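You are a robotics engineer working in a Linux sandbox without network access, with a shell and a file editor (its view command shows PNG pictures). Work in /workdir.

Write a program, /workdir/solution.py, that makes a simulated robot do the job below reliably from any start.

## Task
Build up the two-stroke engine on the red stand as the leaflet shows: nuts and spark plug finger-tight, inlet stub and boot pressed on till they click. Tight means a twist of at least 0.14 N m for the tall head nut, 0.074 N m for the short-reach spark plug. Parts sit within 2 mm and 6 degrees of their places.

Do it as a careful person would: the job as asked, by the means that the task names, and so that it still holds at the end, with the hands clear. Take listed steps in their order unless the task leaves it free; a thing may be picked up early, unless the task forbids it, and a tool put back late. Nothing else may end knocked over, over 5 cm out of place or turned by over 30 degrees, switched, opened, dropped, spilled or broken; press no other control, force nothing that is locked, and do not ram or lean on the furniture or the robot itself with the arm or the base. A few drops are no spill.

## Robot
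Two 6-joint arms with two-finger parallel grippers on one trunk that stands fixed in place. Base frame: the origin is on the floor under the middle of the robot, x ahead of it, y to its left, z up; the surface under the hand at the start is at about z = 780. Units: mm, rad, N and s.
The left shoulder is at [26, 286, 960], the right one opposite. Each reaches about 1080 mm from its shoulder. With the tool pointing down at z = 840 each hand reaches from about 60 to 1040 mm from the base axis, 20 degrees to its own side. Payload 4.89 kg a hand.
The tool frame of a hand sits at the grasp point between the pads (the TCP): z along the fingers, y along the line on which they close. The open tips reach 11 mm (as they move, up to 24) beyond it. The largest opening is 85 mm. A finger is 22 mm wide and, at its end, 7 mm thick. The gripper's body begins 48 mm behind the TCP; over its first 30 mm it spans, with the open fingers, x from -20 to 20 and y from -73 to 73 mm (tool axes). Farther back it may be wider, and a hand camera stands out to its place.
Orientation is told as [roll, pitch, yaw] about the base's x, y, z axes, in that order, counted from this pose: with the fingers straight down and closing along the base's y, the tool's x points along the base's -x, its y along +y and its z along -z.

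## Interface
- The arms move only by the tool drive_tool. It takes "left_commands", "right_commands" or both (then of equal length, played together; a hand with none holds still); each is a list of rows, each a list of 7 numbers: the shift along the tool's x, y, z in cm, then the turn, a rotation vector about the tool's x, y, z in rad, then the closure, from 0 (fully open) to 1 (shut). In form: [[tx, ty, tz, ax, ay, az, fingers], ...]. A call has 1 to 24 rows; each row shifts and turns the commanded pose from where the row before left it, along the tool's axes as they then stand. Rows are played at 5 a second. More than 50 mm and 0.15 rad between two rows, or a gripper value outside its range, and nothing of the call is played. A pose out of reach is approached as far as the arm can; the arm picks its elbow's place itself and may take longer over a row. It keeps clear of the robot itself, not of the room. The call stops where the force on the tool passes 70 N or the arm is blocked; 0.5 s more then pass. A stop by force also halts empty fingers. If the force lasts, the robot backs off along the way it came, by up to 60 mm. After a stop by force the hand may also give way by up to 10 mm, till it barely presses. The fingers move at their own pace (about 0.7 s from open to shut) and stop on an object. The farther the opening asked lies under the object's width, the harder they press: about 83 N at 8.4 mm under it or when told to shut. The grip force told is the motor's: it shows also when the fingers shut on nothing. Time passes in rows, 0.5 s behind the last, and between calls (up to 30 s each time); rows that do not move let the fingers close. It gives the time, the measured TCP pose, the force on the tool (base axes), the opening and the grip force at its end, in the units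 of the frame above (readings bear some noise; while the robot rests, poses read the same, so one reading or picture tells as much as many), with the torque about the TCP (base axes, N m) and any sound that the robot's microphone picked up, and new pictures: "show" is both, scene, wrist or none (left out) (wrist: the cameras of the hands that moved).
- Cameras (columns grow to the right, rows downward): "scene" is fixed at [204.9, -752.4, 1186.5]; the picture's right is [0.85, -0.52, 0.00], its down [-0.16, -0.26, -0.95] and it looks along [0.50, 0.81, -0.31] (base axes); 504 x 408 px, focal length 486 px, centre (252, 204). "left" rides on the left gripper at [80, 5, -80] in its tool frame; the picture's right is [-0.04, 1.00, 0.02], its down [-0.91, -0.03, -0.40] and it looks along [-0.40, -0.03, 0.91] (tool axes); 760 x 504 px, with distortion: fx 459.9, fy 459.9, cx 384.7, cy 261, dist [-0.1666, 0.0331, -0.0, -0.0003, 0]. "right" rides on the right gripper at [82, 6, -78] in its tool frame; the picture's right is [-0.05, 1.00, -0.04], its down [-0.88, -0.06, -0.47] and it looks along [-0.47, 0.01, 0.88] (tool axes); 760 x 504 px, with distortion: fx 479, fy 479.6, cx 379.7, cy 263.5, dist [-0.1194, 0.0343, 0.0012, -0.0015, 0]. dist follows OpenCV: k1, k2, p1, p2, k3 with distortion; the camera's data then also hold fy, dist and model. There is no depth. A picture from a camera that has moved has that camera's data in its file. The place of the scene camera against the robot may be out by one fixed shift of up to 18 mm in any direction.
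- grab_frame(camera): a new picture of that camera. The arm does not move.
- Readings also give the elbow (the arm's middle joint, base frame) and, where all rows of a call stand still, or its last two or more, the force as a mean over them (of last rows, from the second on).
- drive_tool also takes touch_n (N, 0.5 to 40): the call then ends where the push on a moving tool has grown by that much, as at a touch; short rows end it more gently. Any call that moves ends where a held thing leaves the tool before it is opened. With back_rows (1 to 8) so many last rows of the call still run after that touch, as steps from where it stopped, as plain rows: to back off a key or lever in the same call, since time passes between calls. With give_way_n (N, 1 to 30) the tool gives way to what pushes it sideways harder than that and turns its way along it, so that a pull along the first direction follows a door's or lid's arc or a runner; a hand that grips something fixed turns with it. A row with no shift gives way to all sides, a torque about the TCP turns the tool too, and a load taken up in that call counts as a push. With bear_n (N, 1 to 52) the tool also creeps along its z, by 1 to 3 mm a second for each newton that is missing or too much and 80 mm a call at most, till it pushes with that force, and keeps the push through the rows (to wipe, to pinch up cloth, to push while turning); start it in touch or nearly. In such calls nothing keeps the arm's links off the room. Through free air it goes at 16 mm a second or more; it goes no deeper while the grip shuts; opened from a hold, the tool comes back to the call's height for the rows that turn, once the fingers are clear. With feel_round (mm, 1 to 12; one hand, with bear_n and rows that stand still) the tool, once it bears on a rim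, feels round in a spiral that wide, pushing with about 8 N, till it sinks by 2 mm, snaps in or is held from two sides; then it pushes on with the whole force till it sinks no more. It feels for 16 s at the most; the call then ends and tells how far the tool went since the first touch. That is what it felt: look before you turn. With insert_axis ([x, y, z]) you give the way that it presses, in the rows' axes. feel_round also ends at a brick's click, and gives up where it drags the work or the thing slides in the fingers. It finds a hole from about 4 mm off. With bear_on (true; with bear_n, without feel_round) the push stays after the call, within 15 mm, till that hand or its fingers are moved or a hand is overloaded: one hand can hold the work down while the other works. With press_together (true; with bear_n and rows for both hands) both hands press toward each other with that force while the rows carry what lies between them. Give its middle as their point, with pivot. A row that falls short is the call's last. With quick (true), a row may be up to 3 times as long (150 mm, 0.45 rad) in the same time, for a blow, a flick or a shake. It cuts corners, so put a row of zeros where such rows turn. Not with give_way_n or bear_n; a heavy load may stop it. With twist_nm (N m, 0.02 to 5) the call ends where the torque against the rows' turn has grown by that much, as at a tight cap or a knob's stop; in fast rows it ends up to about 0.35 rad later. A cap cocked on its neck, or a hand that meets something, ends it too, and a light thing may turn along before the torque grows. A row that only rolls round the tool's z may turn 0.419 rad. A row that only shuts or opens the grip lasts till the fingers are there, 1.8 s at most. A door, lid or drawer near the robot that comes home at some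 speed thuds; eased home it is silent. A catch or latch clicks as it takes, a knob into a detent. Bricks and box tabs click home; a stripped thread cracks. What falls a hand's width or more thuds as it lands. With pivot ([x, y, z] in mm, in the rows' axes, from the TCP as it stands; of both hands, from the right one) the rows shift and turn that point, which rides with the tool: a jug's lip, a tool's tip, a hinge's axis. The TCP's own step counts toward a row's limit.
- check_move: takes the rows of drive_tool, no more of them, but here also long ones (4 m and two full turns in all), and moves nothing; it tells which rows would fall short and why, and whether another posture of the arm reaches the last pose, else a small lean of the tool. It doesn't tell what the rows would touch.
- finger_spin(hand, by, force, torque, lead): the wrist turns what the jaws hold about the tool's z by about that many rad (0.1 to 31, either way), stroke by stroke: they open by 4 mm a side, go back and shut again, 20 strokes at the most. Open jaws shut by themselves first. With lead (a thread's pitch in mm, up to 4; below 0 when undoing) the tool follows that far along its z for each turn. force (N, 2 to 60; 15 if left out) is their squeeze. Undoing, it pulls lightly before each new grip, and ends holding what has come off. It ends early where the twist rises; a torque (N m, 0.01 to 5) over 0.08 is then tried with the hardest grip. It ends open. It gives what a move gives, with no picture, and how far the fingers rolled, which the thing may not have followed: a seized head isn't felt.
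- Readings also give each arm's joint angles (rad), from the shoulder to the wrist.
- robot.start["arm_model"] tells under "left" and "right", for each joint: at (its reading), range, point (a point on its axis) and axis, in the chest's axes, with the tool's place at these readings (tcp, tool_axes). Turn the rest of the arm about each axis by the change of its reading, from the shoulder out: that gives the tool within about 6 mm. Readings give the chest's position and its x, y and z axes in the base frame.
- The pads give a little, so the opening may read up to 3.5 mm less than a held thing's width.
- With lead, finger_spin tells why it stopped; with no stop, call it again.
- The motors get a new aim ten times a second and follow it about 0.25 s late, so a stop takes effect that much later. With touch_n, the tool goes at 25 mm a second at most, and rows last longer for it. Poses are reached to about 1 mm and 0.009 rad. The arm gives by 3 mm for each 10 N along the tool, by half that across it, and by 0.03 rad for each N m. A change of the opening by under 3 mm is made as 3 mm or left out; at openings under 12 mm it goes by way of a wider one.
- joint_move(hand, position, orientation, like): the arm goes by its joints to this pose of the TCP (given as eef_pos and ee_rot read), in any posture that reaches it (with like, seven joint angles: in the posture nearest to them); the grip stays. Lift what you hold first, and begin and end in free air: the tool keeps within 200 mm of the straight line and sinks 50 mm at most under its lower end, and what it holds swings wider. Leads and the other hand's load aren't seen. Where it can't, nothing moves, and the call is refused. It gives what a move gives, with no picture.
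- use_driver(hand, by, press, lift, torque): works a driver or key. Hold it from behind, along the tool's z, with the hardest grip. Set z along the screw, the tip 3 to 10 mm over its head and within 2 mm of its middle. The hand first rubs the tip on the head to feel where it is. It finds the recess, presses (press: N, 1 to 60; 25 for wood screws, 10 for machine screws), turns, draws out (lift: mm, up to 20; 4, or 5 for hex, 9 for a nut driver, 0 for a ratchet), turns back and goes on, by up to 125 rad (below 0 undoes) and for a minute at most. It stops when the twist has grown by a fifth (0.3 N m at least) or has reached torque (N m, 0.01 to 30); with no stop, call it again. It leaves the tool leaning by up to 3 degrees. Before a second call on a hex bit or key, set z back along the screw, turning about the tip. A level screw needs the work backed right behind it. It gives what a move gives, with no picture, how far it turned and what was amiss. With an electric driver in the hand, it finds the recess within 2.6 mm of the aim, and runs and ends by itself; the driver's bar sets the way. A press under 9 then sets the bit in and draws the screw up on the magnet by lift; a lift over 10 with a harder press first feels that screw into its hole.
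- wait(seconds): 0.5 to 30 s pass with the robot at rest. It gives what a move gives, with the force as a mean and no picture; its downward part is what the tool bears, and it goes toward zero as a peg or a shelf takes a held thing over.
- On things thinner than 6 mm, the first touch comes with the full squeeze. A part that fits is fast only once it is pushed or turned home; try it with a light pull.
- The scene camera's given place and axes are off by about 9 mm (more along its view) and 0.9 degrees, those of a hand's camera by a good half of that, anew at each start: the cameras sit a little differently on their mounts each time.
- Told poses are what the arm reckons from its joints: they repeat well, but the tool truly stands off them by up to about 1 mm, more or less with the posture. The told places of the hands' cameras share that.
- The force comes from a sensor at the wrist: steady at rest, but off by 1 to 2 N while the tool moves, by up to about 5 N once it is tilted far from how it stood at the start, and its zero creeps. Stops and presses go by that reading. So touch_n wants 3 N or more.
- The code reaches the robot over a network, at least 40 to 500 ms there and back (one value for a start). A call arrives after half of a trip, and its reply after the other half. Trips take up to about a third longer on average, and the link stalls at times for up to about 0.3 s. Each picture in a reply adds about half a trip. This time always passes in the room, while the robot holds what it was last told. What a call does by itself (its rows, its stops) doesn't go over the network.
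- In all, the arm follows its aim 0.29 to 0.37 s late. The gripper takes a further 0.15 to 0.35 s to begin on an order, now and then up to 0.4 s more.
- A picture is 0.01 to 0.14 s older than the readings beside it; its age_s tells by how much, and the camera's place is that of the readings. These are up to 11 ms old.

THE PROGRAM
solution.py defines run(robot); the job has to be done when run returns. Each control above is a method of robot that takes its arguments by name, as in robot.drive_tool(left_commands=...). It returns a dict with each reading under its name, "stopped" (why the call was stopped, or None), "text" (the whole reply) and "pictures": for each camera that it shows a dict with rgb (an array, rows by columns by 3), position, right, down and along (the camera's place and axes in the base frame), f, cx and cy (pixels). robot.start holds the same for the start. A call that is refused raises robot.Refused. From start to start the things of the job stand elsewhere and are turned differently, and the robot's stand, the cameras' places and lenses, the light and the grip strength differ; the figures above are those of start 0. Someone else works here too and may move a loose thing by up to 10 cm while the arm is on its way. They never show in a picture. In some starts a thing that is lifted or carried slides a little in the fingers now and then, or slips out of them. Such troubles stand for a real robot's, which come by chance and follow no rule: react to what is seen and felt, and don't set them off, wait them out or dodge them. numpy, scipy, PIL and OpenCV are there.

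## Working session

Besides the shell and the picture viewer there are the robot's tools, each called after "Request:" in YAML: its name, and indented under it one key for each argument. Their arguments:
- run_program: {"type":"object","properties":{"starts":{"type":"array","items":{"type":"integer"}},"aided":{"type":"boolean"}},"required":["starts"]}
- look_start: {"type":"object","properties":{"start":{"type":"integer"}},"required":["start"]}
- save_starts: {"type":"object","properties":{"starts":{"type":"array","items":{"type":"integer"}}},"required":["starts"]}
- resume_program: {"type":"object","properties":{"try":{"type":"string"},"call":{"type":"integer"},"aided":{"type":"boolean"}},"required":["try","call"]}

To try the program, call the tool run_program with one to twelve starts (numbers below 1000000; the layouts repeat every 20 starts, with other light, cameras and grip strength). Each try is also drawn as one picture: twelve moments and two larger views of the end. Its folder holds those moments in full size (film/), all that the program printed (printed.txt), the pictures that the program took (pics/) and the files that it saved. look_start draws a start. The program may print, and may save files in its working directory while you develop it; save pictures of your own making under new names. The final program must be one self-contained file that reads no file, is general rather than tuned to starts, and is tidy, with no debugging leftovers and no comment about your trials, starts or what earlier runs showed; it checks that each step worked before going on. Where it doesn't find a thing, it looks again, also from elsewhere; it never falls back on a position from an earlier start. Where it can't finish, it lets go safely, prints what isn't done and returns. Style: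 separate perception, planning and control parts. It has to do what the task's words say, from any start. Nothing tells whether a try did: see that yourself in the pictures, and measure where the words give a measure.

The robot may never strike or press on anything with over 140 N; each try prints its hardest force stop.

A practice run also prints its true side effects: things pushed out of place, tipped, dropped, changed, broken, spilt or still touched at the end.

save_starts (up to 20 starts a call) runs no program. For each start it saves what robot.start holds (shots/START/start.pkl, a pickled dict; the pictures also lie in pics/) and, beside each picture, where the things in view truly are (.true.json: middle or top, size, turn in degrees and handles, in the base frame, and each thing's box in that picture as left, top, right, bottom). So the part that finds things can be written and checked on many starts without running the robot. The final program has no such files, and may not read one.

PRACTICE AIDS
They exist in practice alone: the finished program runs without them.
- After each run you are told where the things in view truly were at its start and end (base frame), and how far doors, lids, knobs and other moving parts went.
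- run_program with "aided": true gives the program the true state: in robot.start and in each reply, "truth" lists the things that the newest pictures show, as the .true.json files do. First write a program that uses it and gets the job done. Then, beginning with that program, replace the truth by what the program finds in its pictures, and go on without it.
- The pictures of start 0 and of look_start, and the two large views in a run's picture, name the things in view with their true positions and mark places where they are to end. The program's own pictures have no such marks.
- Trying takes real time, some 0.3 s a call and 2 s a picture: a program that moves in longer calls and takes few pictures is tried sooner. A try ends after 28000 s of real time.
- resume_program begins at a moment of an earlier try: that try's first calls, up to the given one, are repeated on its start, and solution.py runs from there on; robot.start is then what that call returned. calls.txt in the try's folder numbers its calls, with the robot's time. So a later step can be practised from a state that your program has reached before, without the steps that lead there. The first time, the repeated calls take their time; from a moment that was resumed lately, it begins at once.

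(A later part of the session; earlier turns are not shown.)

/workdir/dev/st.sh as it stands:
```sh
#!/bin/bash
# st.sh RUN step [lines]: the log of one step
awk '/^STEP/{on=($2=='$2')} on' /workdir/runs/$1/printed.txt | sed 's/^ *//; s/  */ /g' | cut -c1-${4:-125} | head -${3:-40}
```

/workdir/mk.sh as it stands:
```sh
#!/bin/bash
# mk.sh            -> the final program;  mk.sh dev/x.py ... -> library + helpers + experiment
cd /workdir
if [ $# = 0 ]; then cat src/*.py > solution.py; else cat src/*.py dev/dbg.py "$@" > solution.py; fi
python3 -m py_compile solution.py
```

```bash
cd /workdir; cat dev/x2.py; cat dev/dbg.py; ./mk.sh dev/x2.py; df -h /workdir | tail -1; free -m; rm -rf /tmp/src_040; cp -r src /tmp/src_040
```

```text
STOP_AT=99


# ---- development helpers
import pickle, time
np.set_printoptions(precision=2,suppress=True,linewidth=200)
LOG=[]; STATE={}
def T3(p): return (p.p,p.R,p.scale)
def ps(p): return '%s y%.1f t%.1f'%(p.p,np.degrees(p.yaw),np.degrees(p.tilt))
def wrapf(owner,name,after,before=None):
    g=globals(); f=g[name] if owner is None else getattr(owner,name)
    def w(*a,**k):
        b=before(*a,**k) if before else None
        r=f(*a,**k); after(r,b,*a,**k); return r
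    if owner is None: g[name]=w
    else: setattr(owner,name,w)
def mark(views,tag,kind,pose,score=0):
    for v in views: v.log['fits'].append((tag,kind,T3(pose),score))
def _pic(v,b,a):
    v.log=dict(side=a.side,tool=(a.pose.p,a.pose.R),width=a.width,fits=[],tag='',t=a.reply['time_s'],step=STATE.get('step',-1),truth=STATE.get('truth')); LOG.append(v.log)
wrapf(Arm,'picture',_pic)
def _drive(r,b,a,rows,**k):
    if k or r:
        h=re.search(r'heard:.*',a.reply['text'])
        print('      %.0f %s d%s F%s Tz%.2f w%.1f/%.0f %s %s'%(a.reply['time_s'],','.join('%s%g'%(n[:2],x) for n,x in k.items() if n!='insert_axis'),(a.pose.p-b).round(1),a.reading('force'),a.reading('wrist_torque')[2],a.width,a.squeeze,'STOP' if r and ('changed by' in r or 'grew by' in r) else (r or '').split('): ')[-1][:70],h.group(0) if h else ''))
    elif 'heard:' in a.reply['text']: print('      %.0f'%a.reply['time_s'],re.search(r'heard:.*',a.reply['text']).group(0))
wrapf(Arm,'drive',_drive,lambda a,*x,**k:a.pose.p)
wrapf(Arm,'tighten',lambda r,b,a,*x:print('    tighten',r,a.reply.get('fingers rolled'),a.reply['stopped'] if not r else ''))
wrapf(Arm,'grip_lightly',lambda r,b,a,w,*x:print('    light w %.1f asked %.1f reads %.1f f %.1f'%(w,a.asked_width,a.width,a.squeeze)))
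wrapf(Arm,'grip',lambda r,b,a,w:STATE.setdefault('gl',[]).append('%.1f:%.1f'%(w,a.squeeze)) if w>66 and a.squeeze>.5 else 0)
wrapf(Arm,'grip_lightly',lambda *a:print('    levels',*STATE.pop('gl',[])))
wrapf(None,'calibrate',lambda r,b,V:print('  cal',len(V),len(r[0]),'%.2f'%r[1],V[0].mount.error.p,turn_vector(V[0].mount.error.R)*1000))
wrapf(None,'measure_engine',lambda r,b,g,V,x:print('  engine %.2f'%r.score,ps(r.pose),'s %.4f'%r.pose.scale))
def _search(r,b,s,w,c,re_,V,*x,**k):
    print('  search'+' close'*len(x),'#%d'%(len(LOG)-1),' '.join('%s%.0f'%(t.kind.name[:2],t.sureness*100)+(len(w)==1)*('(%.0f,%.0f,%.0f)'%tuple(t.middle)) for t in r))
    for t in r: mark(V,'search',t.kind.name,t.pose,t.score)
wrapf(Bench,'search',_search)
def _again(r,b,t,v,c): print('    again #%d %.2f'%(len(LOG)-1,r.score),r.middle-t.middle,'%.0f deg'%np.degrees(norm(turn_vector(r.pose.R@t.pose.R.T)))); mark([v],'again',t.kind.name,r.pose,r.score)
wrapf(None,'look_again',_again)
def _fing(r,b,k,h,tool,u,v,*x):
    a=STATE['f'].arm; print('    hand #%d %.2f'%(len(LOG)-1,r.score),r.middle-h(k.middle),np.degrees(turn_vector(r.pose.R@h.R.T)).round(1),'w%.1f/%.0f'%(a.width,a.squeeze)); mark([v],'hand',k.name,tool@r.pose,r.score)
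wrapf(None,'in_fingers',_fing)
def _foll(r,b,s,V,about,*x,**k): print('    follow %.2f'%r,s.engine(b.inverse()(about))-about,'%.2f'%np.degrees(s.engine.yaw-b.yaw)); mark(V,'follow','engine',s.engine)
wrapf(Bench,'follow_engine',_foll,lambda s,*a,**k:s.engine)
def _seat(r,b,s,st,V): print('    seat #%d %.2f'%(len(LOG)-1,r.score),ps(s.seat(st).inverse()@r.pose)); mark(V,'seat',st.kind.name,r.pose,r.score)
wrapf(Bench,'on_seat',_seat)
def _choose(t,b,p):
    if t.thing: g=t.grasp.grip; print('    plan %s %s %.1f/%.1f a%.2f h%g p%g s%g%s open %.1f fall %.1f'%('seat' if t.to_seat else 'DETOUR '+t.thing.kind.name,t.thing.middle.round(),t.cost,t.grasp.cost,g.angle,g.height,g.past,g.aside,' E'*g.endwise,t.grasp.opening-t.grasp.width,t.placing.fall))
wrapf(Planner,'choose',_choose)
wrapf(Fitter,'lower',lambda r,b,f,st,home,m,fall,*x:print('    lower aim',b,'left %.1f meets %.1f fall %.1f'%(r,m,fall)),lambda f,st,home,*x:(f.arm.pose.p-home.p)[:2])
wrapf(None,'exhaust_side',lambda r,b,t,V:print('  exhaust',len(V),'%.0f lead %.0f'%(np.degrees(r[0].yaw),r[1]),[x['yaw'] for x in STATE.get('truth') or [] if x['name'][:4]=='finn']))
def dump(f):
    b=f.bench
    return dict(engine=T3(b.engine),fitted=[(STEPS.index(s),T3(p)) for s,p in b.fitted.items()],boards=[(t.kind.name,T3(t.pose)) for t in b.boards.values()],loose=[(t.kind.name,T3(t.pose)) for t in b.loose],side=f.arm.side,mounts={k:T3(a.mount.error) for k,a in f.arms.items()},call=STATE['calls'],model=STATE['model'])
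def save():
    f=STATE['f']; pickle.dump(dict(log=LOG,states=STATE['states'],mounts={k:T3(a.mount.error) for k,a in f.arms.items()}),open('log.pkl','wb'))
def _carry(f,st):
    STATE['step']=k=STEPS.index(st); STATE['states'][k]=dump(f); save()
    print('STEP',k,st.kind.name,'t %.0f call %d real %.0f'%(f.arm.reply['time_s'],STATE['calls'],time.time()-STATE['t0']))
    if k>=globals().get('STOP_AT',99): raise Unfinished('dev stop')
wrapf(None,'carry_out',lambda *a:0,_carry)
def _tb(f):
    import sys,traceback
    e=sys.exc_info()[1]
    if e and not isinstance(e,(Setback,Unfinished)): print('  Error',traceback.format_exc()); STATE['step']='%s Error %r'%(STATE.get('step'),e)
    if isinstance(e,Unfinished): STATE['why']=str(e)
wrapf(Fitter,'free_hand',lambda *a:0,_tb)
wrapf(Fitter,'__init__',lambda r,b,f,robot:STATE.update(f=f))
class Spy:
    def __init__(s,r): s._r=r; s.start=r.start; s.Refused=r.Refused
    def __getattr__(s,n):
        def f(**k):
            STATE['calls']+=1; r=getattr(s._r,n)(**k)
            if n=='grab_frame': STATE['truth']=r.get('truth')
            return r
        return f
_run=run
def run(robot):
    STATE.update(calls=0,states={},t0=time.time())
    R=globals().get('RESUME')
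    if R:
        K={k.name:k for k in list(globals().values()) if isinstance(k,Kind)}; P=lambda t:Pose(np.array(t[0]),np.array(t[1]),t[2])
        robot.start['arm_model']=R['model']; robot.start['pictures']={s:robot.grab_frame(camera=s)['pictures'][s] for s in ('left','right')}; STATE['calls']=R['call']+2
        def survey(f):
            f.bench=b=Bench(P(R['engine'])); b.fitted={STEPS[i]:P(p) for i,p in R['fitted']}; b.boards={K[n]:Thing(K[n],P(p)) for n,p in R['boards']}; b.loose=[Thing(K[n],P(p),.6) for n,p in R['loose']]; f.arm=f.arms[R['side']]
            for k,a in f.arms.items(): a.mount.error=P(R['mounts'][k])
        Scout.survey=survey
        co=carry_out; globals()['carry_out']=lambda f,st:st in f.bench.fitted or co(f,st)
    STATE['model']=robot.start['arm_model']
    try: _run(Spy(robot))
    except Exception as e:
        import traceback; print(traceback.format_exc()); STATE['step']='%s Error %r'%(STATE.get('step'),e)
    finally: save(); print(' '*2700+'\nEND real %.0f step %s %s'%(time.time()-STATE['t0'],STATE.get('step'),STATE.get('why','')))

wrapf(Fitter,'make_room',lambda *a:0,lambda f,k:print('  make room'))
wrapf(Fitter,'slide_tray',lambda *a:print('  slid tray'))
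/dev/vda        252G  9.9G   72G  13% /
               total        used        free      shared  buff/cache   available
Mem:            3984         401        3349          13         496        3582
Swap:              0           0           0
```

Request:
run_program:
  starts: [260,263,264,267,269,270,271,272,274,276,277,278]

```text
start 260: the program ran to its end; ended at 1827 s after 831 calls; force stops 0; side effects: none; picture: runs/040_start260/film.png
truly, at the start (base frame, mm): reed valve block middle [718.0, -296.0, 807.0], turned 49.0 degrees; green base gasket middle [505.0, 196.0, 805.0], turned -84.0 degrees; finned cylinder barrel middle [694.0, 203.0, 827.0], turned 115.0 degrees; copper head gasket middle [492.0, 323.0, 805.0], turned -73.0 degrees; cylinder head middle [610.0, 332.0, 812.0], turned -160.0 degrees; head washer middle [541.0, -138.0, 798.0], turned 108.0 degrees; hollow dowel middle [731.0, -113.0, 795.0], turned -176.0 degrees; head washer middle [547.0, -222.0, 798.0], turned 98.0 degrees; head washer middle [550.0, -262.0, 798.0], turned 91.0 degrees; rubber inlet stub middle [614.0, -338.0, 795.0], turned 27.0 degrees; tall head nut middle [668.0, -314.0, 794.0], turned -6.0 degrees; tall head nut middle [607.0, -119.0, 795.0], turned -170.0 degrees; tall head nut middle [754.0, -249.0, 795.0], turned -152.0 degrees; tall head nut middle [665.0, -173.0, 795.0], turned -114.0 degrees; short-reach spark plug middle [555.0, -322.0, 798.0], turned 47.0 degrees; spark plug boot middle [696.0, -214.0, 798.0], turned 175.0 degrees
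truly, at the end (base frame, mm): reed valve block middle [647.0, -35.0, 851.0], turned 98.0 degrees; finned cylinder barrel middle [631.0, 33.0, 893.0], turned -82.0 degrees; cylinder head middle [637.0, 33.0, 942.0], turned 98.0 degrees; rubber inlet stub middle [647.0, -35.0, 874.0], turned 119.0 degrees; tall head nut middle [607.0, 56.0, 959.0], turned 13.0 degrees; tall head nut middle [614.0, 4.0, 959.0], turned 65.0 degrees; tall head nut middle [659.0, 64.0, 959.0], turned 33.0 degrees; tall head nut middle [667.0, 11.0, 959.0], turned 35.0 degrees; short-reach spark plug middle [637.0, 33.0, 961.0], turned 61.0 degrees; spark plug boot middle [637.0, 33.0, 986.0], turned -149.0 degrees
                                                                                                                                                                                                                                                                                                                                                                                                                                                                                                                                                                                                                                                                                                                                                                                                                                                                                                                                                                                                                                                                                                                                                                                                                                                                                                                                                                                                                                                                                                                                                                                                                                                                                                                                                             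                                                                                                                                                                                                                                                                                                                                                                                                                                                                                                                                                                                                                                                                                                                                                                                                               
END real 4495 step 17

start 263: the program ran to its end; ended at 1560 s after 824 calls; force stops 0; side effects: none; picture: runs/040_start263/film.png
truly, at the start (base frame, mm): reed valve block middle [725.0, -139.0, 791.0], turned 131.0 degrees; green base gasket middle [596.0, 234.0, 795.0], turned -93.0 degrees; finned cylinder barrel middle [775.0, 235.0, 818.0], turned -143.0 degrees; copper head gasket middle [604.0, 350.0, 795.0], turned -89.0 degrees; cylinder head middle [736.0, 358.0, 802.0], turned -81.0 degrees; hollow dowel middle [764.0, -299.0, 787.0], turned 176.0 degrees; head washer middle [547.0, -185.0, 790.0], turned -74.0 degrees; hollow dowel middle [575.0, -180.0, 787.0], turned -83.0 degrees; head washer middle [548.0, -227.0, 790.0], turned 96.0 degrees; head washer middle [548.0, -268.0, 790.0], turned 87.0 degrees; head washer middle [548.0, -309.0, 790.0], turned 113.0 degrees; rubber inlet stub middle [722.0, -290.0, 796.0], turned 72.0 degrees;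 tall head nut middle [685.0, -362.0, 787.0], turned 113.0 degrees; tall head nut middle [509.0, -348.0, 778.0], turned -178.0 degrees; tall head nut middle [670.0, -260.0, 787.0], turned 77.0 degrees; tall head nut middle [521.0, -207.0, 786.0], turned -130.0 degrees
truly, at the end (base frame, mm): reed valve block middle [681.0, -54.0, 843.0], turned -92.0 degrees; finned cylinder barrel middle [677.0, 16.0, 885.0], turned -93.0 degrees; cylinder head middle [683.0, 15.0, 934.0], turned -93.0 degrees; rubber inlet stub middle [681.0, -54.0, 867.0], turned 136.0 degrees; tall head nut middle [656.0, -10.0, 951.0], turned -129.0 degrees; tall head nut middle [711.0, 41.0, 951.0], turned -78.0 degrees; tall head nut middle [658.0, 43.0, 951.0], turned -136.0 degrees; tall head nut middle [709.0, -12.0, 951.0], turned -130.0 degrees; short-reach spark plug middle [683.0, 15.0, 953.0], turned -103.0 degrees; spark plug boot middle [683.0, 15.0, 978.0], turned -144.0 degrees
                                                                                                                                                                                                                                                                                                                                                                                                                                                                                                                                                                                                                                                                                                                                                                                                                                                                                                                                                                                                                                                                                                                                                                                                                                                                                                                                                                                                                                                                  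                                                                                                                                                                                                                                                                                                                                                                                                                                                                                                                                                                                                                                                                                                                                                                                                                                                                                                                                                                                                                                                                                                          
END real 4226 step 17

start 264: the program ran to its end; ended at 1765 s after 891 calls; force stops 0; side effects: none; picture: runs/040_start264/film.png
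truly, at the start (base frame, mm): reed valve block middle [701.0, -363.0, 810.0], turned 145.0 degrees; green base gasket middle [654.0, 208.0, 804.0], turned -100.0 degrees; finned cylinder barrel middle [767.0, 167.0, 830.0], turned 107.0 degrees; copper head gasket middle [674.0, 336.0, 803.0], turned -90.0 degrees; cylinder head middle [817.0, 312.0, 811.0], turned -100.0 degrees; hollow dowel middle [773.0, -337.0, 797.0], turned -58.0 degrees; head washer middle [581.0, -205.0, 800.0], turned -93.0 degrees; hollow dowel middle [784.0, -209.0, 797.0], turned -154.0 degrees; head washer middle [575.0, -250.0, 800.0], turned -76.0 degrees; head washer middle [569.0, -295.0, 800.0], turned -110.0 degrees; head washer middle [562.0, -341.0, 800.0], turned 98.0 degrees; rubber inlet stub middle [695.0, -300.0, 806.0], turned -88.0 degrees; tall head nut middle [648.0, -252.0, 797.0], turned 17.0 degrees; tall head nut middle [648.0, -310.0, 797.0], turned -3.0 degrees; tall head nut middle [562.0, -391.0, 797.0], turned -45.0 degrees; tall head nut middle [736.0, -417.0, 797.0], turned 126.0 degrees
truly, at the end (base frame, mm): reed valve block middle [704.0, -109.0, 858.0], turned -96.0 degrees; finned cylinder barrel middle [705.0, -31.0, 905.0], turned -96.0 degrees; cylinder head middle [711.0, -33.0, 960.0], turned 84.0 degrees; head washer middle [679.0, -58.0, 967.0], turned 34.0 degrees; rubber inlet stub middle [704.0, -109.0, 884.0], turned -22.0 degrees; tall head nut middle [737.0, -64.0, 978.0], turned 87.0 degrees; tall head nut middle [679.0, -58.0, 978.0], turned 128.0 degrees; short-reach spark plug middle [711.0, -33.0, 980.0], turned -161.0 degrees; spark plug boot middle [711.0, -33.0, 1008.0], turned -145.0 degrees
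                                                                                                                                                                                                                                                                                                                                                                                                                                                                                                                                                                                                                                                                                                                                                                                                                                                                                                                                                                                                                                                                                                                                                                                                                                                                                                                                                                                                                                                                                                                                                                                                                                                                                                                                                                                                                                                                                                                                                                                                                                                                                                                                                                                                                                                                                                                                                                                                                                                                                                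                                                                            
END real 4559 step 17

start 267: the program ran to its end; ended at 1326 s after 560 calls; force stops 0; side effects: none; picture: runs/040_start267/film.png
truly, at the start (base frame, mm): reed valve block middle [600.0, -295.0, 804.0], turned -78.0 degrees; green base gasket middle [580.0, 264.0, 806.0], turned -93.0 degrees; finned cylinder barrel middle [766.0, 281.0, 831.0], turned 125.0 degrees; copper head gasket middle [585.0, 384.0, 806.0], turned -81.0 degrees; cylinder head middle [713.0, 393.0, 814.0], turned 59.0 degrees; hollow dowel middle [634.0, -216.0, 800.0], turned -31.0 degrees; head washer middle [546.0, -74.0, 803.0], turned -101.0 degrees; hollow dowel middle [568.0, -120.0, 800.0], turned 0.0 degrees; head washer middle [541.0, -117.0, 803.0], turned -79.0 degrees; head washer middle [535.0, -159.0, 803.0], turned -112.0 degrees; head washer middle [529.0, -201.0, 803.0], turned -93.0 degrees; rubber inlet stub middle [668.0, -204.0, 809.0], turned -165.0 degrees; tall head nut middle [671.0, -152.0, 800.0], turned -64.0 degrees; tall head nut middle [585.0, -89.0, 800.0], turned -36.0 degrees; tall head nut middle [509.0, -197.0, 800.0], turned -33.0 degrees; tall head nut middle [730.0, -270.0, 800.0], turned 89.0 degrees
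truly, at the end (base frame, mm): reed valve block middle [667.0, 8.0, 858.0], turned 87.0 degrees; finned cylinder barrel middle [666.0, 81.0, 901.0], turned -93.0 degrees; cylinder head middle [672.0, 81.0, 953.0], turned -93.0 degrees; head washer middle [546.0, -74.0, 803.0], turned -101.0 degrees; head washer middle [541.0, -117.0, 803.0], turned -79.0 degrees; head washer middle [535.0, -159.0, 803.0], turned -112.0 degrees; head washer middle [529.0, -201.0, 803.0], turned -93.0 degrees; rubber inlet stub middle [667.0, 8.0, 882.0], turned -105.0 degrees; tall head nut middle [668.0, -154.0, 799.0], turned -146.0 degrees; tall head nut middle [583.0, -92.0, 799.0], turned -118.0 degrees; tall head nut middle [506.0, -200.0, 799.0], turned -119.0 degrees; tall head nut middle [727.0, -269.0, 799.0], turned 170.0 degrees; short-reach spark plug middle [560.0, -232.0, 803.0], turned -102.0 degrees; spark plug boot middle [528.0, -288.0, 794.0], turned 152.0 degrees
                                                                                                                                                                                                                                                                                                                                                                                                                                                                                                                                                                                                                                                                                                                                                                                                                                                                                                                                                                                                                                                                                                                                                                                                                                                                                                                                                                                                                                                                      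                                                                                                                                                                                                                                                                                                                                                                                                                                                                                                                                                                                                                                                                                                                                                                                                                                                                                                                                                                                                                                                                          
END real 1812 step 8 the washer could not be taken

start 269: the program ran to its end; ended at 1644 s after 826 calls; force stops 0; side effects: none; picture: runs/040_start269/film.png
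truly, at the start (base frame, mm): reed valve block middle [343.0, -225.0, 807.0], turned 154.0 degrees; green base gasket middle [350.0, 295.0, 803.0], turned -87.0 degrees; finned cylinder barrel middle [550.0, 289.0, 826.0], turned 22.0 degrees; copper head gasket middle [342.0, 425.0, 803.0], turned 113.0 degrees; cylinder head middle [485.0, 434.0, 810.0], turned -87.0 degrees; hollow dowel middle [538.0, -67.0, 794.0], turned -12.0 degrees; head washer middle [355.0, -51.0, 797.0], turned 97.0 degrees; hollow dowel middle [442.0, -107.0, 794.0], turned 149.0 degrees; head washer middle [355.0, -93.0, 797.0], turned 82.0 degrees; head washer middle [355.0, -137.0, 797.0], turned -95.0 degrees; head washer middle [355.0, -180.0, 797.0], turned -89.0 degrees; rubber inlet stub middle [491.0, -140.0, 803.0], turned 94.0 degrees; tall head nut middle [414.0, -164.0, 794.0], turned 139.0 degrees; tall head nut middle [562.0, -170.0, 794.0], turned -48.0 degrees; tall head nut middle [497.0, -201.0, 794.0], turned -86.0 degrees; tall head nut middle [507.0, -258.0, 785.0], turned 100.0 degrees
truly, at the end (base frame, mm): reed valve block middle [480.0, 44.0, 852.0], turned -86.0 degrees; finned cylinder barrel middle [469.0, 116.0, 895.0], turned -86.0 degrees; cylinder head middle [475.0, 116.0, 946.0], turned 93.0 degrees; rubber inlet stub middle [480.0, 44.0, 876.0], turned 165.0 degrees; tall head nut middle [504.0, 91.0, 964.0], turned -12.0 degrees; tall head nut middle [446.0, 142.0, 964.0], turned -71.0 degrees; tall head nut middle [449.0, 87.0, 964.0], turned -35.0 degrees; tall head nut middle [501.0, 145.0, 964.0], turned -32.0 degrees; short-reach spark plug middle [475.0, 116.0, 966.0], turned -140.0 degrees; spark plug boot middle [475.0, 116.0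, 991.0], turned -140.0 degrees
                                                                                                                                                                                                                                                                                                                                                                                                                                                                                                                                                                                                                                                                                                                                                                                                                                                                                                                                                                                                                                                                                                                                                                                                                                                                                                                                                                                                                                                                                                                                                                                                                                                                                                                                                                                                                                                                                                                                                                                                                                                                                                                                                                                                                                                                                                                                                                                                                                                                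                                                                                                            
END real 4183 step 17

start 270: the program ran to its end; ended at 1688 s after 909 calls; force stops 0; side effects: none; picture: runs/040_start270/film.png
truly, at the start (base frame, mm): reed valve block middle [641.0, -91.0, 796.0], turned 71.0 degrees; green base gasket middle [565.0, 307.0, 801.0], turned -101.0 degrees; finned cylinder barrel middle [740.0, 236.0, 828.0], turned 22.0 degrees; copper head gasket middle [591.0, 422.0, 801.0], turned -105.0 degrees; cylinder head middle [714.0, 397.0, 809.0], turned -101.0 degrees; hollow dowel middle [606.0, -180.0, 794.0], turned -77.0 degrees; head washer middle [465.0, -112.0, 797.0], turned -100.0 degrees; hollow dowel middle [466.0, -302.0, 794.0], turned -93.0 degrees; head washer middle [459.0, -158.0, 797.0], turned -95.0 degrees; head washer middle [452.0, -204.0, 797.0], turned 72.0 degrees; head washer middle [445.0, -250.0, 797.0], turned 91.0 degrees; rubber inlet stub middle [534.0, -237.0, 804.0], turned 154.0 degrees; tall head nut middle [518.0, -92.0, 794.0], turned 116.0 degrees; tall head nut middle [616.0, -214.0, 794.0], turned 0.0 degrees; tall head nut middle [543.0, -179.0, 794.0], turned 45.0 degrees; tall head nut middle [586.0, -216.0, 794.0], turned 12.0 degrees
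truly, at the end (base frame, mm): reed valve block middle [651.0, -25.0, 857.0], turned 73.0 degrees; finned cylinder barrel middle [667.0, 52.0, 904.0], turned -107.0 degrees; cylinder head middle [674.0, 51.0, 959.0], turned 73.0 degrees; head washer middle [693.0, 13.0, 966.0], turned -101.0 degrees; rubber inlet stub middle [651.0, -25.0, 883.0], turned -146.0 degrees; tall head nut middle [654.0, 87.0, 978.0], turned 177.0 degrees; tall head nut middle [710.0, 70.0, 978.0], turned -166.0 degrees; tall head nut middle [693.0, 13.0, 978.0], turned -177.0 degrees; tall head nut middle [637.0, 31.0, 978.0], turned 176.0 degrees; short-reach spark plug middle [674.0, 51.0, 980.0], turned -115.0 degrees; spark plug boot middle [674.0, 51.0, 1008.0], turned -160.0 degrees
                                                                                                                                                                                                                                                                                                                                                                                                                                                                                                                                                                                                                                                                                                                                                                                                                                                                                                                                                                                                                                                                                                                                                                                                                                                                                                                                                                                                                                                                                                                                                                                                                                                                                 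                                                                                                                                                                                                                                                                                                                                                                                                                                                                                                                                                                                                                                                                                                                                                                                                                                                                                           
END real 4534 step 17

start 271: the program ran to its end; ended at 1941 s after 993 calls; force stops 0; side effects: none; picture: runs/040_start271/film.png
truly, at the start (base frame, mm): reed valve block middle [699.0, -207.0, 812.0], turned -170.0 degrees; green base gasket middle [498.0, 129.0, 808.0], turned -81.0 degrees; finned cylinder barrel middle [639.0, 152.0, 831.0], turned -81.0 degrees; copper head gasket middle [477.0, 258.0, 808.0], turned 113.0 degrees; cylinder head middle [614.0, 269.0, 815.0], turned -37.0 degrees; hollow dowel middle [792.0, -423.0, 791.0], turned -108.0 degrees; head washer middle [529.0, -258.0, 802.0], turned 107.0 degrees; hollow dowel middle [652.0, -293.0, 799.0], turned 19.0 degrees; head washer middle [534.0, -300.0, 802.0], turned -82.0 degrees; head washer middle [540.0, -342.0, 802.0], turned -104.0 degrees; head washer middle [546.0, -384.0, 802.0], turned 91.0 degrees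; rubber inlet stub middle [755.0, -330.0, 808.0], turned -128.0 degrees; tall head nut middle [661.0, -268.0, 799.0], turned -116.0 degrees; tall head nut middle [537.0, -368.0, 799.0], turned -88.0 degrees; tall head nut middle [605.0, -434.0, 799.0], turned -35.0 degrees; tall head nut middle [582.0, -400.0, 799.0], turned 168.0 degrees
truly, at the end (base frame, mm): reed valve block middle [652.0, -114.0, 856.0], turned -68.0 degrees; finned cylinder barrel middle [619.0, -51.0, 899.0], turned -68.0 degrees; cylinder head middle [625.0, -49.0, 949.0], turned -68.0 degrees; head washer middle [610.0, -84.0, 955.0], turned -1.0 degrees; rubber inlet stub middle [652.0, -114.0, 880.0], turned 179.0 degrees; tall head nut middle [640.0, -14.0, 966.0], turned -124.0 degrees; tall head nut middle [610.0, -84.0, 966.0], turned -131.0 degrees; tall head nut middle [660.0, -63.0, 966.0], turned -122.0 degrees; tall head nut middle [590.0, -34.0, 966.0], turned 162.0 degrees; short-reach spark plug middle [625.0, -49.0, 968.0], turned 134.0 degrees; spark plug boot middle [625.0, -49.0, 993.0], turned 95.0 degrees
                                                                                                                                                                                                                                                                                                                                                                                                                                                                                                                                                                                                                                                                                                                                                                                                                                                                                                                                                                                                                                                                                                                                                                                                                                                                                                                     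                                                                                                                                                                                                                                                                                                                                                                                                                                                                                                                                                                                                                                                                                                                                                                                                                                                                                                                                                                                                                                                                                                                                                                                                                                                       
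END real 4657 step 17

start 272: the program ran to its end; ended at 1896 s after 916 calls; force stops 0; side effects: none; picture: runs/040_start272/film.png
truly, at the start (base frame, mm): reed valve block middle [687.0, -346.0, 809.0], turned 112.0 degrees; green base gasket middle [615.0, 198.0, 806.0], turned -90.0 degrees; finned cylinder barrel middle [800.0, 169.0, 828.0], turned -134.0 degrees; copper head gasket middle [614.0, 318.0, 805.0], turned 101.0 degrees; cylinder head middle [754.0, 303.0, 812.0], turned 105.0 degrees; hollow dowel middle [563.0, -209.0, 797.0], turned 110.0 degrees; head washer middle [590.0, -201.0, 800.0], turned -86.0 degrees; hollow dowel middle [640.0, -271.0, 797.0], turned -112.0 degrees; head washer middle [593.0, -243.0, 800.0], turned 107.0 degrees; head washer middle [596.0, -285.0, 800.0], turned 106.0 degrees; head washer middle [599.0, -326.0, 800.0], turned -88.0 degrees; rubber inlet stub middle [775.0, -371.0, 805.0], turned -118.0 degrees; tall head nut middle [804.0, -283.0, 796.0], turned 171.0 degrees; tall head nut middle [737.0, -262.0, 796.0], turned 24.0 degrees; tall head nut middle [666.0, -153.0, 788.0], turned -56.0 degrees; tall head nut middle [779.0, -286.0, 796.0], turned -51.0 degrees
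truly, at the end (base frame, mm): reed valve block middle [826.0, -59.0, 853.0], turned -32.0 degrees; finned cylinder barrel middle [764.0, -28.0, 895.0], turned -32.0 degrees; cylinder head middle [767.0, -23.0, 945.0], turned 148.0 degrees; head washer middle [730.0, -31.0, 951.0], turned 155.0 degrees; rubber inlet stub middle [826.0, -59.0, 877.0], turned -69.0 degrees; tall head nut middle [758.0, 14.0, 961.0], turned -58.0 degrees; tall head nut middle [803.0, -14.0, 961.0], turned -35.0 degrees; tall head nut middle [730.0, -31.0, 961.0], turned -74.0 degrees; tall head nut middle [775.0, -59.0, 961.0], turned 4.0 degrees; short-reach spark plug middle [767.0, -23.0, 963.0], turned -103.0 degrees; spark plug boot middle [767.0, -23.0, 988.0], turned -135.0 degrees
                                                                                                                                                                                                                                                                                                                                                                                                                                                                                                                                                                                                                                                                                                                                                                                                                                                                                                                                                                                                                                                                                                                                                                                                                                                                                                                                                                                                                                                                                                                                                                                                                                                                               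                                                                                                                                                                                                                                                                                                                                                                                                                                                                                                                                                                                                                                                                                                                                                                                                                                                                                             
END real 5021 step 17

start 274: the program ran to its end; ended at 1958 s after 983 calls; force stops 0; side effects: none; picture: runs/040_start274/film.png
truly, at the start (base frame, mm): reed valve block middle [372.0, -312.0, 816.0], turned -143.0 degrees; green base gasket middle [293.0, 205.0, 813.0], turned -87.0 degrees; finned cylinder barrel middle [492.0, 253.0, 835.0], turned 75.0 degrees; copper head gasket middle [288.0, 334.0, 813.0], turned 88.0 degrees; cylinder head middle [435.0, 348.0, 820.0], turned -155.0 degrees; hollow dowel middle [422.0, -203.0, 803.0], turned -83.0 degrees; head washer middle [309.0, -183.0, 806.0], turned 99.0 degrees; hollow dowel middle [389.0, -187.0, 803.0], turned 0.0 degrees; head washer middle [309.0, -224.0, 806.0], turned -105.0 degrees; head washer middle [311.0, -266.0, 806.0], turned -102.0 degrees; head washer middle [312.0, -308.0, 806.0], turned -80.0 degrees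; rubber inlet stub middle [445.0, -158.0, 812.0], turned -72.0 degrees; tall head nut middle [345.0, -370.0, 803.0], turned -100.0 degrees; tall head nut middle [442.0, -221.0, 803.0], turned 40.0 degrees; tall head nut middle [454.0, -358.0, 803.0], turned 13.0 degrees; tall head nut middle [436.0, -275.0, 803.0], turned -97.0 degrees
truly, at the end (base frame, mm): reed valve block middle [441.0, -57.0, 860.0], turned -100.0 degrees; finned cylinder barrel middle [447.0, 14.0, 903.0], turned -100.0 degrees; cylinder head middle [453.0, 13.0, 953.0], turned 80.0 degrees; rubber inlet stub middle [441.0, -57.0, 884.0], turned 15.0 degrees; tall head nut middle [431.0, 44.0, 969.0], turned 130.0 degrees; tall head nut middle [475.0, -18.0, 969.0], turned -55.0 degrees; tall head nut middle [422.0, -9.0, 969.0], turned 133.0 degrees; tall head nut middle [484.0, 35.0, 969.0], turned -175.0 degrees; short-reach spark plug middle [453.0, 13.0, 971.0], turned 92.0 degrees; spark plug boot middle [453.0, 13.0, 997.0], turned -146.0 degrees
                                                                                                                                                                                                                                                                                                                                                                                                                                                                                                                                                                                                                                                                                                                                                                                                                                                                                                                                                                                                                                                                                                                                                                                                                                                                                                                                                                                                 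                                                                                                                                                                                                                                                                                                                                                                                                                                                                                                                                                                                                                                                                                                                                                                                                                                                                                                                                                                                                                                                                                                                                                                           
END real 4509 step 17

start 276: the program ran to its end; ended at 1696 s after 926 calls; force stops 0; side effects: none; picture: runs/040_start276/film.png
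truly, at the start (base frame, mm): reed valve block middle [633.0, -160.0, 813.0], turned 169.0 degrees; green base gasket middle [568.0, 201.0, 806.0], turned -86.0 degrees; finned cylinder barrel middle [771.0, 229.0, 833.0], turned 95.0 degrees; copper head gasket middle [559.0, 334.0, 806.0], turned -70.0 degrees; cylinder head middle [689.0, 325.0, 814.0], turned -149.0 degrees; hollow dowel middle [763.0, -191.0, 800.0], turned -174.0 degrees; head washer middle [565.0, -153.0, 803.0], turned 98.0 degrees; hollow dowel middle [689.0, -125.0, 800.0], turned -124.0 degrees; head washer middle [567.0, -198.0, 803.0], turned -78.0 degrees; head washer middle [568.0, -243.0, 803.0], turned 104.0 degrees; head washer middle [569.0, -288.0, 803.0], turned 59.0 degrees; rubber inlet stub middle [730.0, -294.0, 809.0], turned 165.0 degrees; tall head nut middle [682.0, -323.0, 800.0], turned 107.0 degrees; tall head nut middle [706.0, -132.0, 800.0], turned 22.0 degrees; tall head nut middle [788.0, -322.0, 800.0], turned -106.0 degrees; tall head nut middle [559.0, -336.0, 800.0], turned -129.0 degrees
truly, at the end (base frame, mm): reed valve block middle [701.0, -51.0, 860.0], turned -86.0 degrees; finned cylinder barrel middle [689.0, 25.0, 905.0], turned -86.0 degrees; cylinder head middle [696.0, 25.0, 959.0], turned 94.0 degrees; rubber inlet stub middle [701.0, -51.0, 886.0], turned -69.0 degrees; tall head nut middle [726.0, -1.0, 977.0], turned 40.0 degrees; tall head nut middle [669.0, -6.0, 977.0], turned 96.0 degrees; tall head nut middle [722.0, 56.0, 977.0], turned 16.0 degrees; tall head nut middle [665.0, 51.0, 977.0], turned 49.0 degrees; short-reach spark plug middle [696.0, 25.0, 979.0], turned -90.0 degrees; spark plug boot middle [696.0, 25.0,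 1006.0], turned 179.0 degrees
                                                                                                                                                                                                                                                                                                                                                                                                                                                                                                                                                                                                                                                                                                                                                                                                                                                                                                                                                                                                                                                                                                                                                                                                                                                                                                                                                                                                                                                                                                                                                                                                                                                                                                                                                                                                                                                                                                                                                                                                                                                                                                                                                                                                                                                                                                                                                                                                                                                                 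                                                                                                           
END real 4316 step 17

start 277: the program ran to its end; ended at 1745 s after 896 calls; force stops 0; side effects: none; picture: runs/040_start277/film.png
truly, at the start (base frame, mm): reed valve block middle [741.0, -315.0, 804.0], turned 79.0 degrees; green base gasket middle [670.0, 124.0, 797.0], turned -100.0 degrees; finned cylinder barrel middle [793.0, 103.0, 822.0], turned -133.0 degrees; copper head gasket middle [692.0, 237.0, 797.0], turned -129.0 degrees; cylinder head middle [814.0, 216.0, 805.0], turned -100.0 degrees; hollow dowel middle [705.0, -485.0, 789.0], turned -14.0 degrees; head washer middle [565.0, -269.0, 792.0], turned 60.0 degrees; hollow dowel middle [526.0, -445.0, 789.0], turned -49.0 degrees; head washer middle [556.0, -313.0, 792.0], turned -82.0 degrees; head washer middle [548.0, -357.0, 792.0], turned 69.0 degrees; head washer middle [539.0, -402.0, 792.0], turned 67.0 degrees; rubber inlet stub middle [595.0, -452.0, 798.0], turned 161.0 degrees; tall head nut middle [667.0, -398.0, 789.0], turned 31.0 degrees; tall head nut middle [634.0, -470.0, 789.0], turned 147.0 degrees; tall head nut middle [519.0, -384.0, 789.0], turned -69.0 degrees; tall head nut middle [678.0, -430.0, 789.0], turned 44.0 degrees
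truly, at the end (base frame, mm): reed valve block middle [783.0, -168.0, 849.0], turned 106.0 degrees; finned cylinder barrel middle [756.0, -97.0, 895.0], turned -74.0 degrees; cylinder head middle [762.0, -95.0, 948.0], turned 106.0 degrees; head washer middle [743.0, -131.0, 955.0], turned -77.0 degrees; rubber inlet stub middle [783.0, -168.0, 875.0], turned -101.0 degrees; tall head nut middle [743.0, -131.0, 966.0], turned 83.0 degrees; tall head nut middle [798.0, -115.0, 966.0], turned 33.0 degrees; tall head nut middle [727.0, -76.0, 966.0], turned 95.0 degrees; tall head nut middle [782.0, -60.0, 966.0], turned 86.0 degrees; short-reach spark plug middle [762.0, -95.0, 968.0], turned -179.0 degrees; spark plug boot middle [762.0, -95.0, 995.0], turned -172.0 degrees
                                                                                                                                                                                                                                                                                                                                                                                                                                                                                                                                                                                                                                                                                                                                                                                                                                                                                                                                                                                                                                                                                                                                                                                                                                                                                                                                                                                                                                                                                                                                                                                                                                                                          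                                                                                                                                                                                                                                                                                                                                                                                                                                                                                                                                                                                                                                                                                                                                                                                                                                                                                                  
END real 4188 step 17

start 278: the program ran to its end; ended at 1510 s after 823 calls; force stops 0; side effects: none; picture: runs/040_start278/film.png
truly, at the start (base frame, mm): reed valve block middle [686.0, -269.0, 802.0], turned -4.0 degrees; green base gasket middle [525.0, 261.0, 797.0], turned -82.0 degrees; finned cylinder barrel middle [710.0, 283.0, 822.0], turned 151.0 degrees; copper head gasket middle [504.0, 375.0, 797.0], turned 100.0 degrees; cylinder head middle [633.0, 394.0, 805.0], turned -82.0 degrees; hollow dowel middle [739.0, -261.0, 788.0], turned -165.0 degrees; head washer middle [547.0, -127.0, 791.0], turned -82.0 degrees; hollow dowel middle [621.0, -112.0, 788.0], turned -169.0 degrees; head washer middle [557.0, -171.0, 791.0], turned 85.0 degrees; head washer middle [568.0, -214.0, 791.0], turned 98.0 degrees; head washer middle [578.0, -257.0, 791.0], turned -89.0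 degrees; rubber inlet stub middle [663.0, -173.0, 798.0], turned -107.0 degrees; tall head nut middle [603.0, -143.0, 788.0], turned -173.0 degrees; tall head nut middle [521.0, -117.0, 788.0], turned -8.0 degrees; tall head nut middle [622.0, -277.0, 788.0], turned -165.0 degrees; tall head nut middle [574.0, -288.0, 788.0], turned 85.0 degrees
truly, at the end (base frame, mm): reed valve block middle [652.0, 16.0, 848.0], turned 95.0 degrees; finned cylinder barrel middle [639.0, 89.0, 893.0], turned -85.0 degrees; cylinder head middle [645.0, 90.0, 946.0], turned 95.0 degrees; rubber inlet stub middle [652.0, 16.0, 873.0], turned -41.0 degrees; tall head nut middle [671.0, 121.0, 963.0], turned 97.0 degrees; tall head nut middle [676.0, 64.0, 963.0], turned 5.0 degrees; short-reach spark plug middle [645.0, 90.0, 965.0], turned -129.0 degrees
                                                                                                                                                                                                                                                                                                                                                                                                                                                                                                                                                                                                                                                                                                                                                                                                                                                                                                                                                                                                                                                                                                                                                                                                                                                                                                                                                                                                                                                                                                                                                                                                   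                                                                                                                                                                                                                                                                                                                                                                                                                                                                                                                                                                                                                                                                                                                                                                                                                                                                                                                                                                         
END real 3705 step 17
```

```bash
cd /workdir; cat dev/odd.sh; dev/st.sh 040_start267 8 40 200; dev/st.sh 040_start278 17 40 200
```

```text
#!/bin/bash
# the non-routine lines of runs
for d in /workdir/runs/$1; do echo "== $(basename $d)"; awk '/^STEP/{s=$2} /^  [a-zA-Z]/&&!/^  (engine|cal|search|exhaust|File)/||/thud|crack|DETOUR|^Stopped|Error|left the tool|fe[0-9]/{sub(/^ +/,""); print s": "substr($0,1,'${2:-80}')}' $d/printed.txt | uniq -c | head -${3:-30} | sed 's/^ *1 //'; done
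STEP 8 washer t 722 call 353 real 1252
make room
search close #76 wa147(528,-201,801)
search close #79 wa136(541,-116,801)
search close #82 wa132(546,-74,801)
search close #85 wa138(534,-158,801)
search close #88 sp133(560,-232,802)
search close #91 nu159(506,-200,798)
make room
the fingers cannot get at the washer
search #95 wa113(529,-201,801) wa110(541,-116,801)
search close #98 wa144(529,-201,801)
make room
search close #101 wa144(529,-201,801)
make room
the fingers cannot get at the washer
search #105 wa112(546,-73,801) wa111(541,-116,801)
search close #108 wa133(546,-74,801)
make room
search close #111 wa136(546,-74,801)
make room
the fingers cannot get at the washer
search #115 wa111(540,-116,801) wa111(534,-158,801)
search close #118 wa136(541,-117,801)
make room
search close #121 wa136(541,-116,801)
make room
the fingers cannot get at the washer
search #125 wa111(535,-158,801) wa78(541,-116,801)
search close #128 wa131(534,-159,801)
make room
search close #131 wa134(534,-158,801)
make room
the fingers cannot get at the washer
search #135 wa79(529,-201,801) wa78(545,-73,801)
search close #138 wa143(529,-201,801)
make room
search close #141 wa140(529,-201,801)
make room
the fingers cannot get at the washer
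STEP 17 boot t 1447 call 790 real 3590
plan seat [569. -84. 790.] 2.4/1.6 a1.25 h33 p4 s0 open 8.0 fall 0.0
again #116 0.67 [0.22 0.46 0. ] 0 deg
1458 to4 d[ 0. 0. -35.7] F[-0.7 0.5 -1.6] Tz0.09 w27.3/0 
follow 0.29 [-0.04 -0.02 -0. ] 0.01
1480 to4.5 d[-0.5 -0.6 -8.1] F[2.7 3.1 0.3] Tz-0.13 w20.4/36 
1482 to4.5 d[ 0.1 0. -18.1] F[2.4 3.8 0.5] Tz-0.19 w20.4/36 
lower aim [0.1 0.21] left -0.7 meets 23.5 fall 0.0
1491 to5 d[ 0.2 0.2 -30.6] F[-0.8 -0.2 -0.1] Tz0.03 w0.0/49 STOP 
1493 be20 d[ 0. 0.2 -0.3] F[-1.3 -1. 19.6] Tz0.03 w0.0/49 
1494 be38 d[-0.2 0.1 -1.2] F[-2.1 -1.7 37.1] Tz0.03 w0.0/49 heard: snap
follow 0.54 [-0.09 0.01 -0. ] -0.03
seat #120 0.74 [-0.04 0.16 -0.18] y0.4 t0.3
boot: on

END real 3705 step 17 
```

```bash
cd /workdir; dev/odd.sh '040_*' 150 12
```

```text
== 040_start260
12: 944 be8,fe3.5 d[ 2.5  1.8 -4.1] F[1.2 2.6 0. ] Tz-0.21 w11.2/37 it sank and bears again, or is held from two sides; the commanded pose 
== 040_start263
2: 297 be8,fe3.5 d[ 0.3  0.2 -2. ] F[-0.6 -1.9  1.4] Tz0.02 w9.2/54 it sank and bears again, or is held from two sides; the commanded pose 
3: 382 be8,fe3.5 d[ 1.4 -0.2 -1.5] F[-1.8  0.2  1.5] Tz-0.04 w9.2/55 it sank and bears again, or is held from two sides; the commanded pose 
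8: 658 be8,fe3.5 d[-0.7 -1.6 -2.5] F[0.9 0.6 2.3] Tz-0.06 w13.7/37 it sank and bears again, or is held from two sides; the commanded pose 
11: 770 be8,fe3.5 d[-1.4 -0.9 -1.9] F[1.  0.6 2.8] Tz-0.04 w13.7/37 it sank and bears again, or is held from two sides; the commanded pose 
15: plan DETOUR nut [ 510. -348.  779.] 4.9/2.2 a1.57 h10 p1 s0 E open 8.0 fall 0.0
15: the nut has moved
15: plan DETOUR nut [ 508. -348.  779.] 5.4/2.8 a-1.57 h10 p-2.5 s0 E open 8.0 fall 0.0
16: the spark plug has moved
== 040_start264
1: 254  d[-1.1 -0.3 39. ] F[-0.3  0.5 -0.8] Tz-0.02 w20.8/0 the held thing left the tool; the commanded pose is now the measured o 
14: plan DETOUR nut [ 736. -418.  797.] 4.8/2.1 a1.57 h10 p1 s0 E open 8.0 fall 0.0
15: plan DETOUR spark plug [ 763. -366.  801.] 3.6/0.2 a1.07 h42 p4 s0 open 8.0 fall 0.0
15: the nut is gone from its place
17: plan DETOUR boot [ 556. -310.  800.] 4.7/2.5 a2.07 h10 p3 s0 open 8.0 fall 0.0
== 040_start267
3: 403 be8,fe3.5 d[ 0.1  0.3 -0.2] F[ 0.8 -0.4 -0.2] Tz0.00 w9.6/62 it sank and bears again, or is held from two sides; the commanded pose 
      2 8: make room
8: the fingers cannot get at the washer
      2 8: make room
8: the fingers cannot get at the washer
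      2 8: make room
8: the fingers cannot get at the washer
      2 8: make room
8: the fingers cannot get at the washer
      2 8: make room
8: the fingers cannot get at the washer
      2 8: make room
== 040_start269
3: make room
14: plan DETOUR nut [ 498. -203.  794.] 4.8/2.1 a-1.57 h10 p1 s0 E open 8.0 fall 0.0
15: plan DETOUR nut [ 508. -259.  785.] 4.2/1.7 a2.07 h7 p1 s0 open 8.0 fall 0.0
17: 1597  d[ 0.4 -0.3  0.8] F[-0.6 -1.2  1. ] Tz-0.14 w12.7/15 the held thing left the tool; the commanded pose is now the measured o 
== 040_start270
0: plan DETOUR reed block [641. -91. 795.] 6.6/3.2 a1.25 h27 p4 s0 open 8.0 fall 0.0
2: 323 be8,fe3.5 d[  2.   -2.9 -84. ] F[1.3 0.7 0.4] Tz-0.08 w10.5/29  
11: 761 be8,fe3.5 d[1.  0.  0.1] F[-1.1 -1.3  0.1] Tz0.01 w15.6/25 it sank and bears again, or is held from two sides; the commanded pose 
13: plan DETOUR nut [ 544. -179.  793.] 4.3/1.6 a2.07 h7 p1 s0 open 8.0 fall 0.0
14: plan DETOUR nut [ 586. -216.  793.] 4.7/2.1 a-1.57 h10 p1 s0 E open 8.0 fall 0.0
15: plan DETOUR nut [ 616. -214.  793.] 3.6/1.1 a1.57 h10 p1.5 s0 open 8.0 fall 0.0
== 040_start271
2: the dowel is gone from its place
2: 368 be8,fe3.5 d[ -0.5  -1.2 -83.5] F[ 0.4 -1.4  1.8] Tz0.08 w9.6/65  
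3: 438 be8,fe3.5 d[-0.9  0.2 -1.8] F[-0.3  0.9  0.2] Tz0.02 w9.3/66 it sank and bears again, or is held from two sides; the commanded pose 
      5 4: the base gasket slipped out
8: 1024 be8,fe3.5 d[-1.  -0.5  0.2] F[0.9 0.9 1.2] Tz-0.05 w13.9/56 it sank and bears again, or is held from two sides; the commanded pose 
14: plan DETOUR nut [ 536. -368.  798.] 5.0/2.3 a2.07 h7 p1 s0 open 8.0 fall 0.0
15: plan DETOUR nut [ 660. -268.  798.] 5.5/2.8 a1.57 h10 p1.5 s-8 open 8.0 fall 0.0
15: 1644 be8,fe3.5 d[ 0.   0.4 -3.3] F[ 1.3 -2.6  4.3] Tz0.30 w13.3/46 it sank and bears again, or is held from two sides; the commanded pose 
== 040_start272
1: 239  d[0.  0.  0.1] F[ 0.  -0.3 -0.3] Tz0.00 w23.7/3 the held thing left the tool; the commanded pose is now the measured o 
2: 310 be8,fe3.5 d[ -0.7  -0.3 -83.9] F[0.7 0.8 0.7] Tz-0.05 w9.1/87  
2: 322 be8,fe3.5 d[-0.4  0.8 -1.9] F[-0.1  1.5  1.3] Tz-0.09 w9.1/87 it sank and bears again, or is held from two sides; the commanded pose 
3: 390 be8,fe3.5 d[ -0.7  -1.6 -84. ] F[-1.4  0.6  1.1] Tz-0.13 w9.1/87  
11: 774 be8,fe3.5 d[-1.9 -2.1 -3.6] F[-0.4 -0.3 -0.1] Tz0.00 w14.0/61 it sank and bears again, or is held from two sides; the commanded pose 
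12: plan DETOUR nut [ 666. -151.  790.] 4.8/1.9 a2.07 h7 p1 s0 open 8.0 fall 0.0
12: the nut has moved
13: plan DETOUR nut [ 778. -284.  798.] 4.7/2.0 a1.57 h10 p1.5 s8 open 8.0 fall 0.0
13: the nut has moved
13: plan DETOUR nut [ 737. -260.  798.] 3.7/1.0 a1.57 h10 p1.5 s0 open 8.0 fall 0.0
13: 1024  d[-0.1  0.  23.5] F[ 0.  -0.9 -1.3] Tz-0.01 w5.7/0 the held thing left the tool; the commanded pose is now the measured o 
13: the nut slipped out
== 040_start274
3: 384 be8,fe3.5 d[ -3.3   3.3 -82.9] F[1.3 0.4 0. ] Tz0.11 w9.6/50  
3: 396 be8,fe3.5 d[-0.2 -0.4 -2.2] F[1.7 0.1 1.2] Tz0.06 w9.6/50 it sank and bears again, or is held from two sides; the commanded pose 
12: the nut has moved
13: the nut has moved
13: 981  d[  0.8   0.  128.8] F[ 1.4 -0.2  0. ] Tz0.10 w5.7/0 the held thing left the tool; the commanded pose is now the measured o 
13: stopped in row 5 (right hand): the held thing left the tool; the commanded pose is now the measured one
13: the nut has moved
14: the nut has moved
16: the spark plug has moved
17: plan DETOUR boot [ 524. -346.  805.] 4.2/2.1 a1.57 h10 p3 s0 open 8.0 fall 0.0
17: the boot has moved
17: plan DETOUR boot [ 528. -342.  805.] 4.2/2.1 a1.57 h10 p3 s0 open 8.0 fall 0.0
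== 040_start276
1: the inlet stub is gone from its place
2: 366 be8,fe3.5 d[  1.4  -2.2 -83.1] F[1.5 0.2 1.3] Tz-0.07 w9.9/46  
2: 376 be8,fe3.5 d[ 0.3  0.2 -0.3] F[1.2 1.6 1.9] Tz-0.11 w9.9/46 it sank and bears again, or is held from two sides; the commanded pose 
3: plan DETOUR dowel [ 763. -191.  799.] 4.6/1.9 a0.00 h9 p3 s-7 open 8.0 fall 0.0
3: 470 be8,fe3.5 d[-1.  -0.1 -1.2] F[-0.6  0.5  0. ] Tz-0.01 w9.9/48 it sank and bears again, or is held from two sides; the commanded pose 
13: plan DETOUR nut [ 682. -323.  799.] 5.0/2.3 a1.57 h10 p-2.5 s0 E open 8.0 fall 0.0
14: plan DETOUR nut [ 705. -132.  799.] 4.6/1.8 a2.07 h7 p1 s0 open 8.0 fall 0.0
15: plan DETOUR nut [ 787. -322.  799.] 9.3/6.6 a0.00 h0 p2.5521 s7.45298 open 8.0 fall 0.0
== 040_start277
3: the dowel has moved
      2 3: make room
3: the fingers cannot get at the dowel
12: the nut has moved
13: the nut has moved
17: 1700  d[-0.1 -0.1  0.1] F[-1.1  0.7 -0.7] Tz-0.02 w15.6/10 the held thing left the tool; the commanded pose is now the measured o 
== 040_start278
15: plan DETOUR nut [ 603. -142.  789.] 4.8/2.0 a1.57 h10 p1 s0 E open 8.0 fall 0.0
16: plan DETOUR spark plug [ 699. -134.  792.] 5.1/3.0 a1.57 h30.5 p3 s0 E open 8.0 fall 0.0
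```

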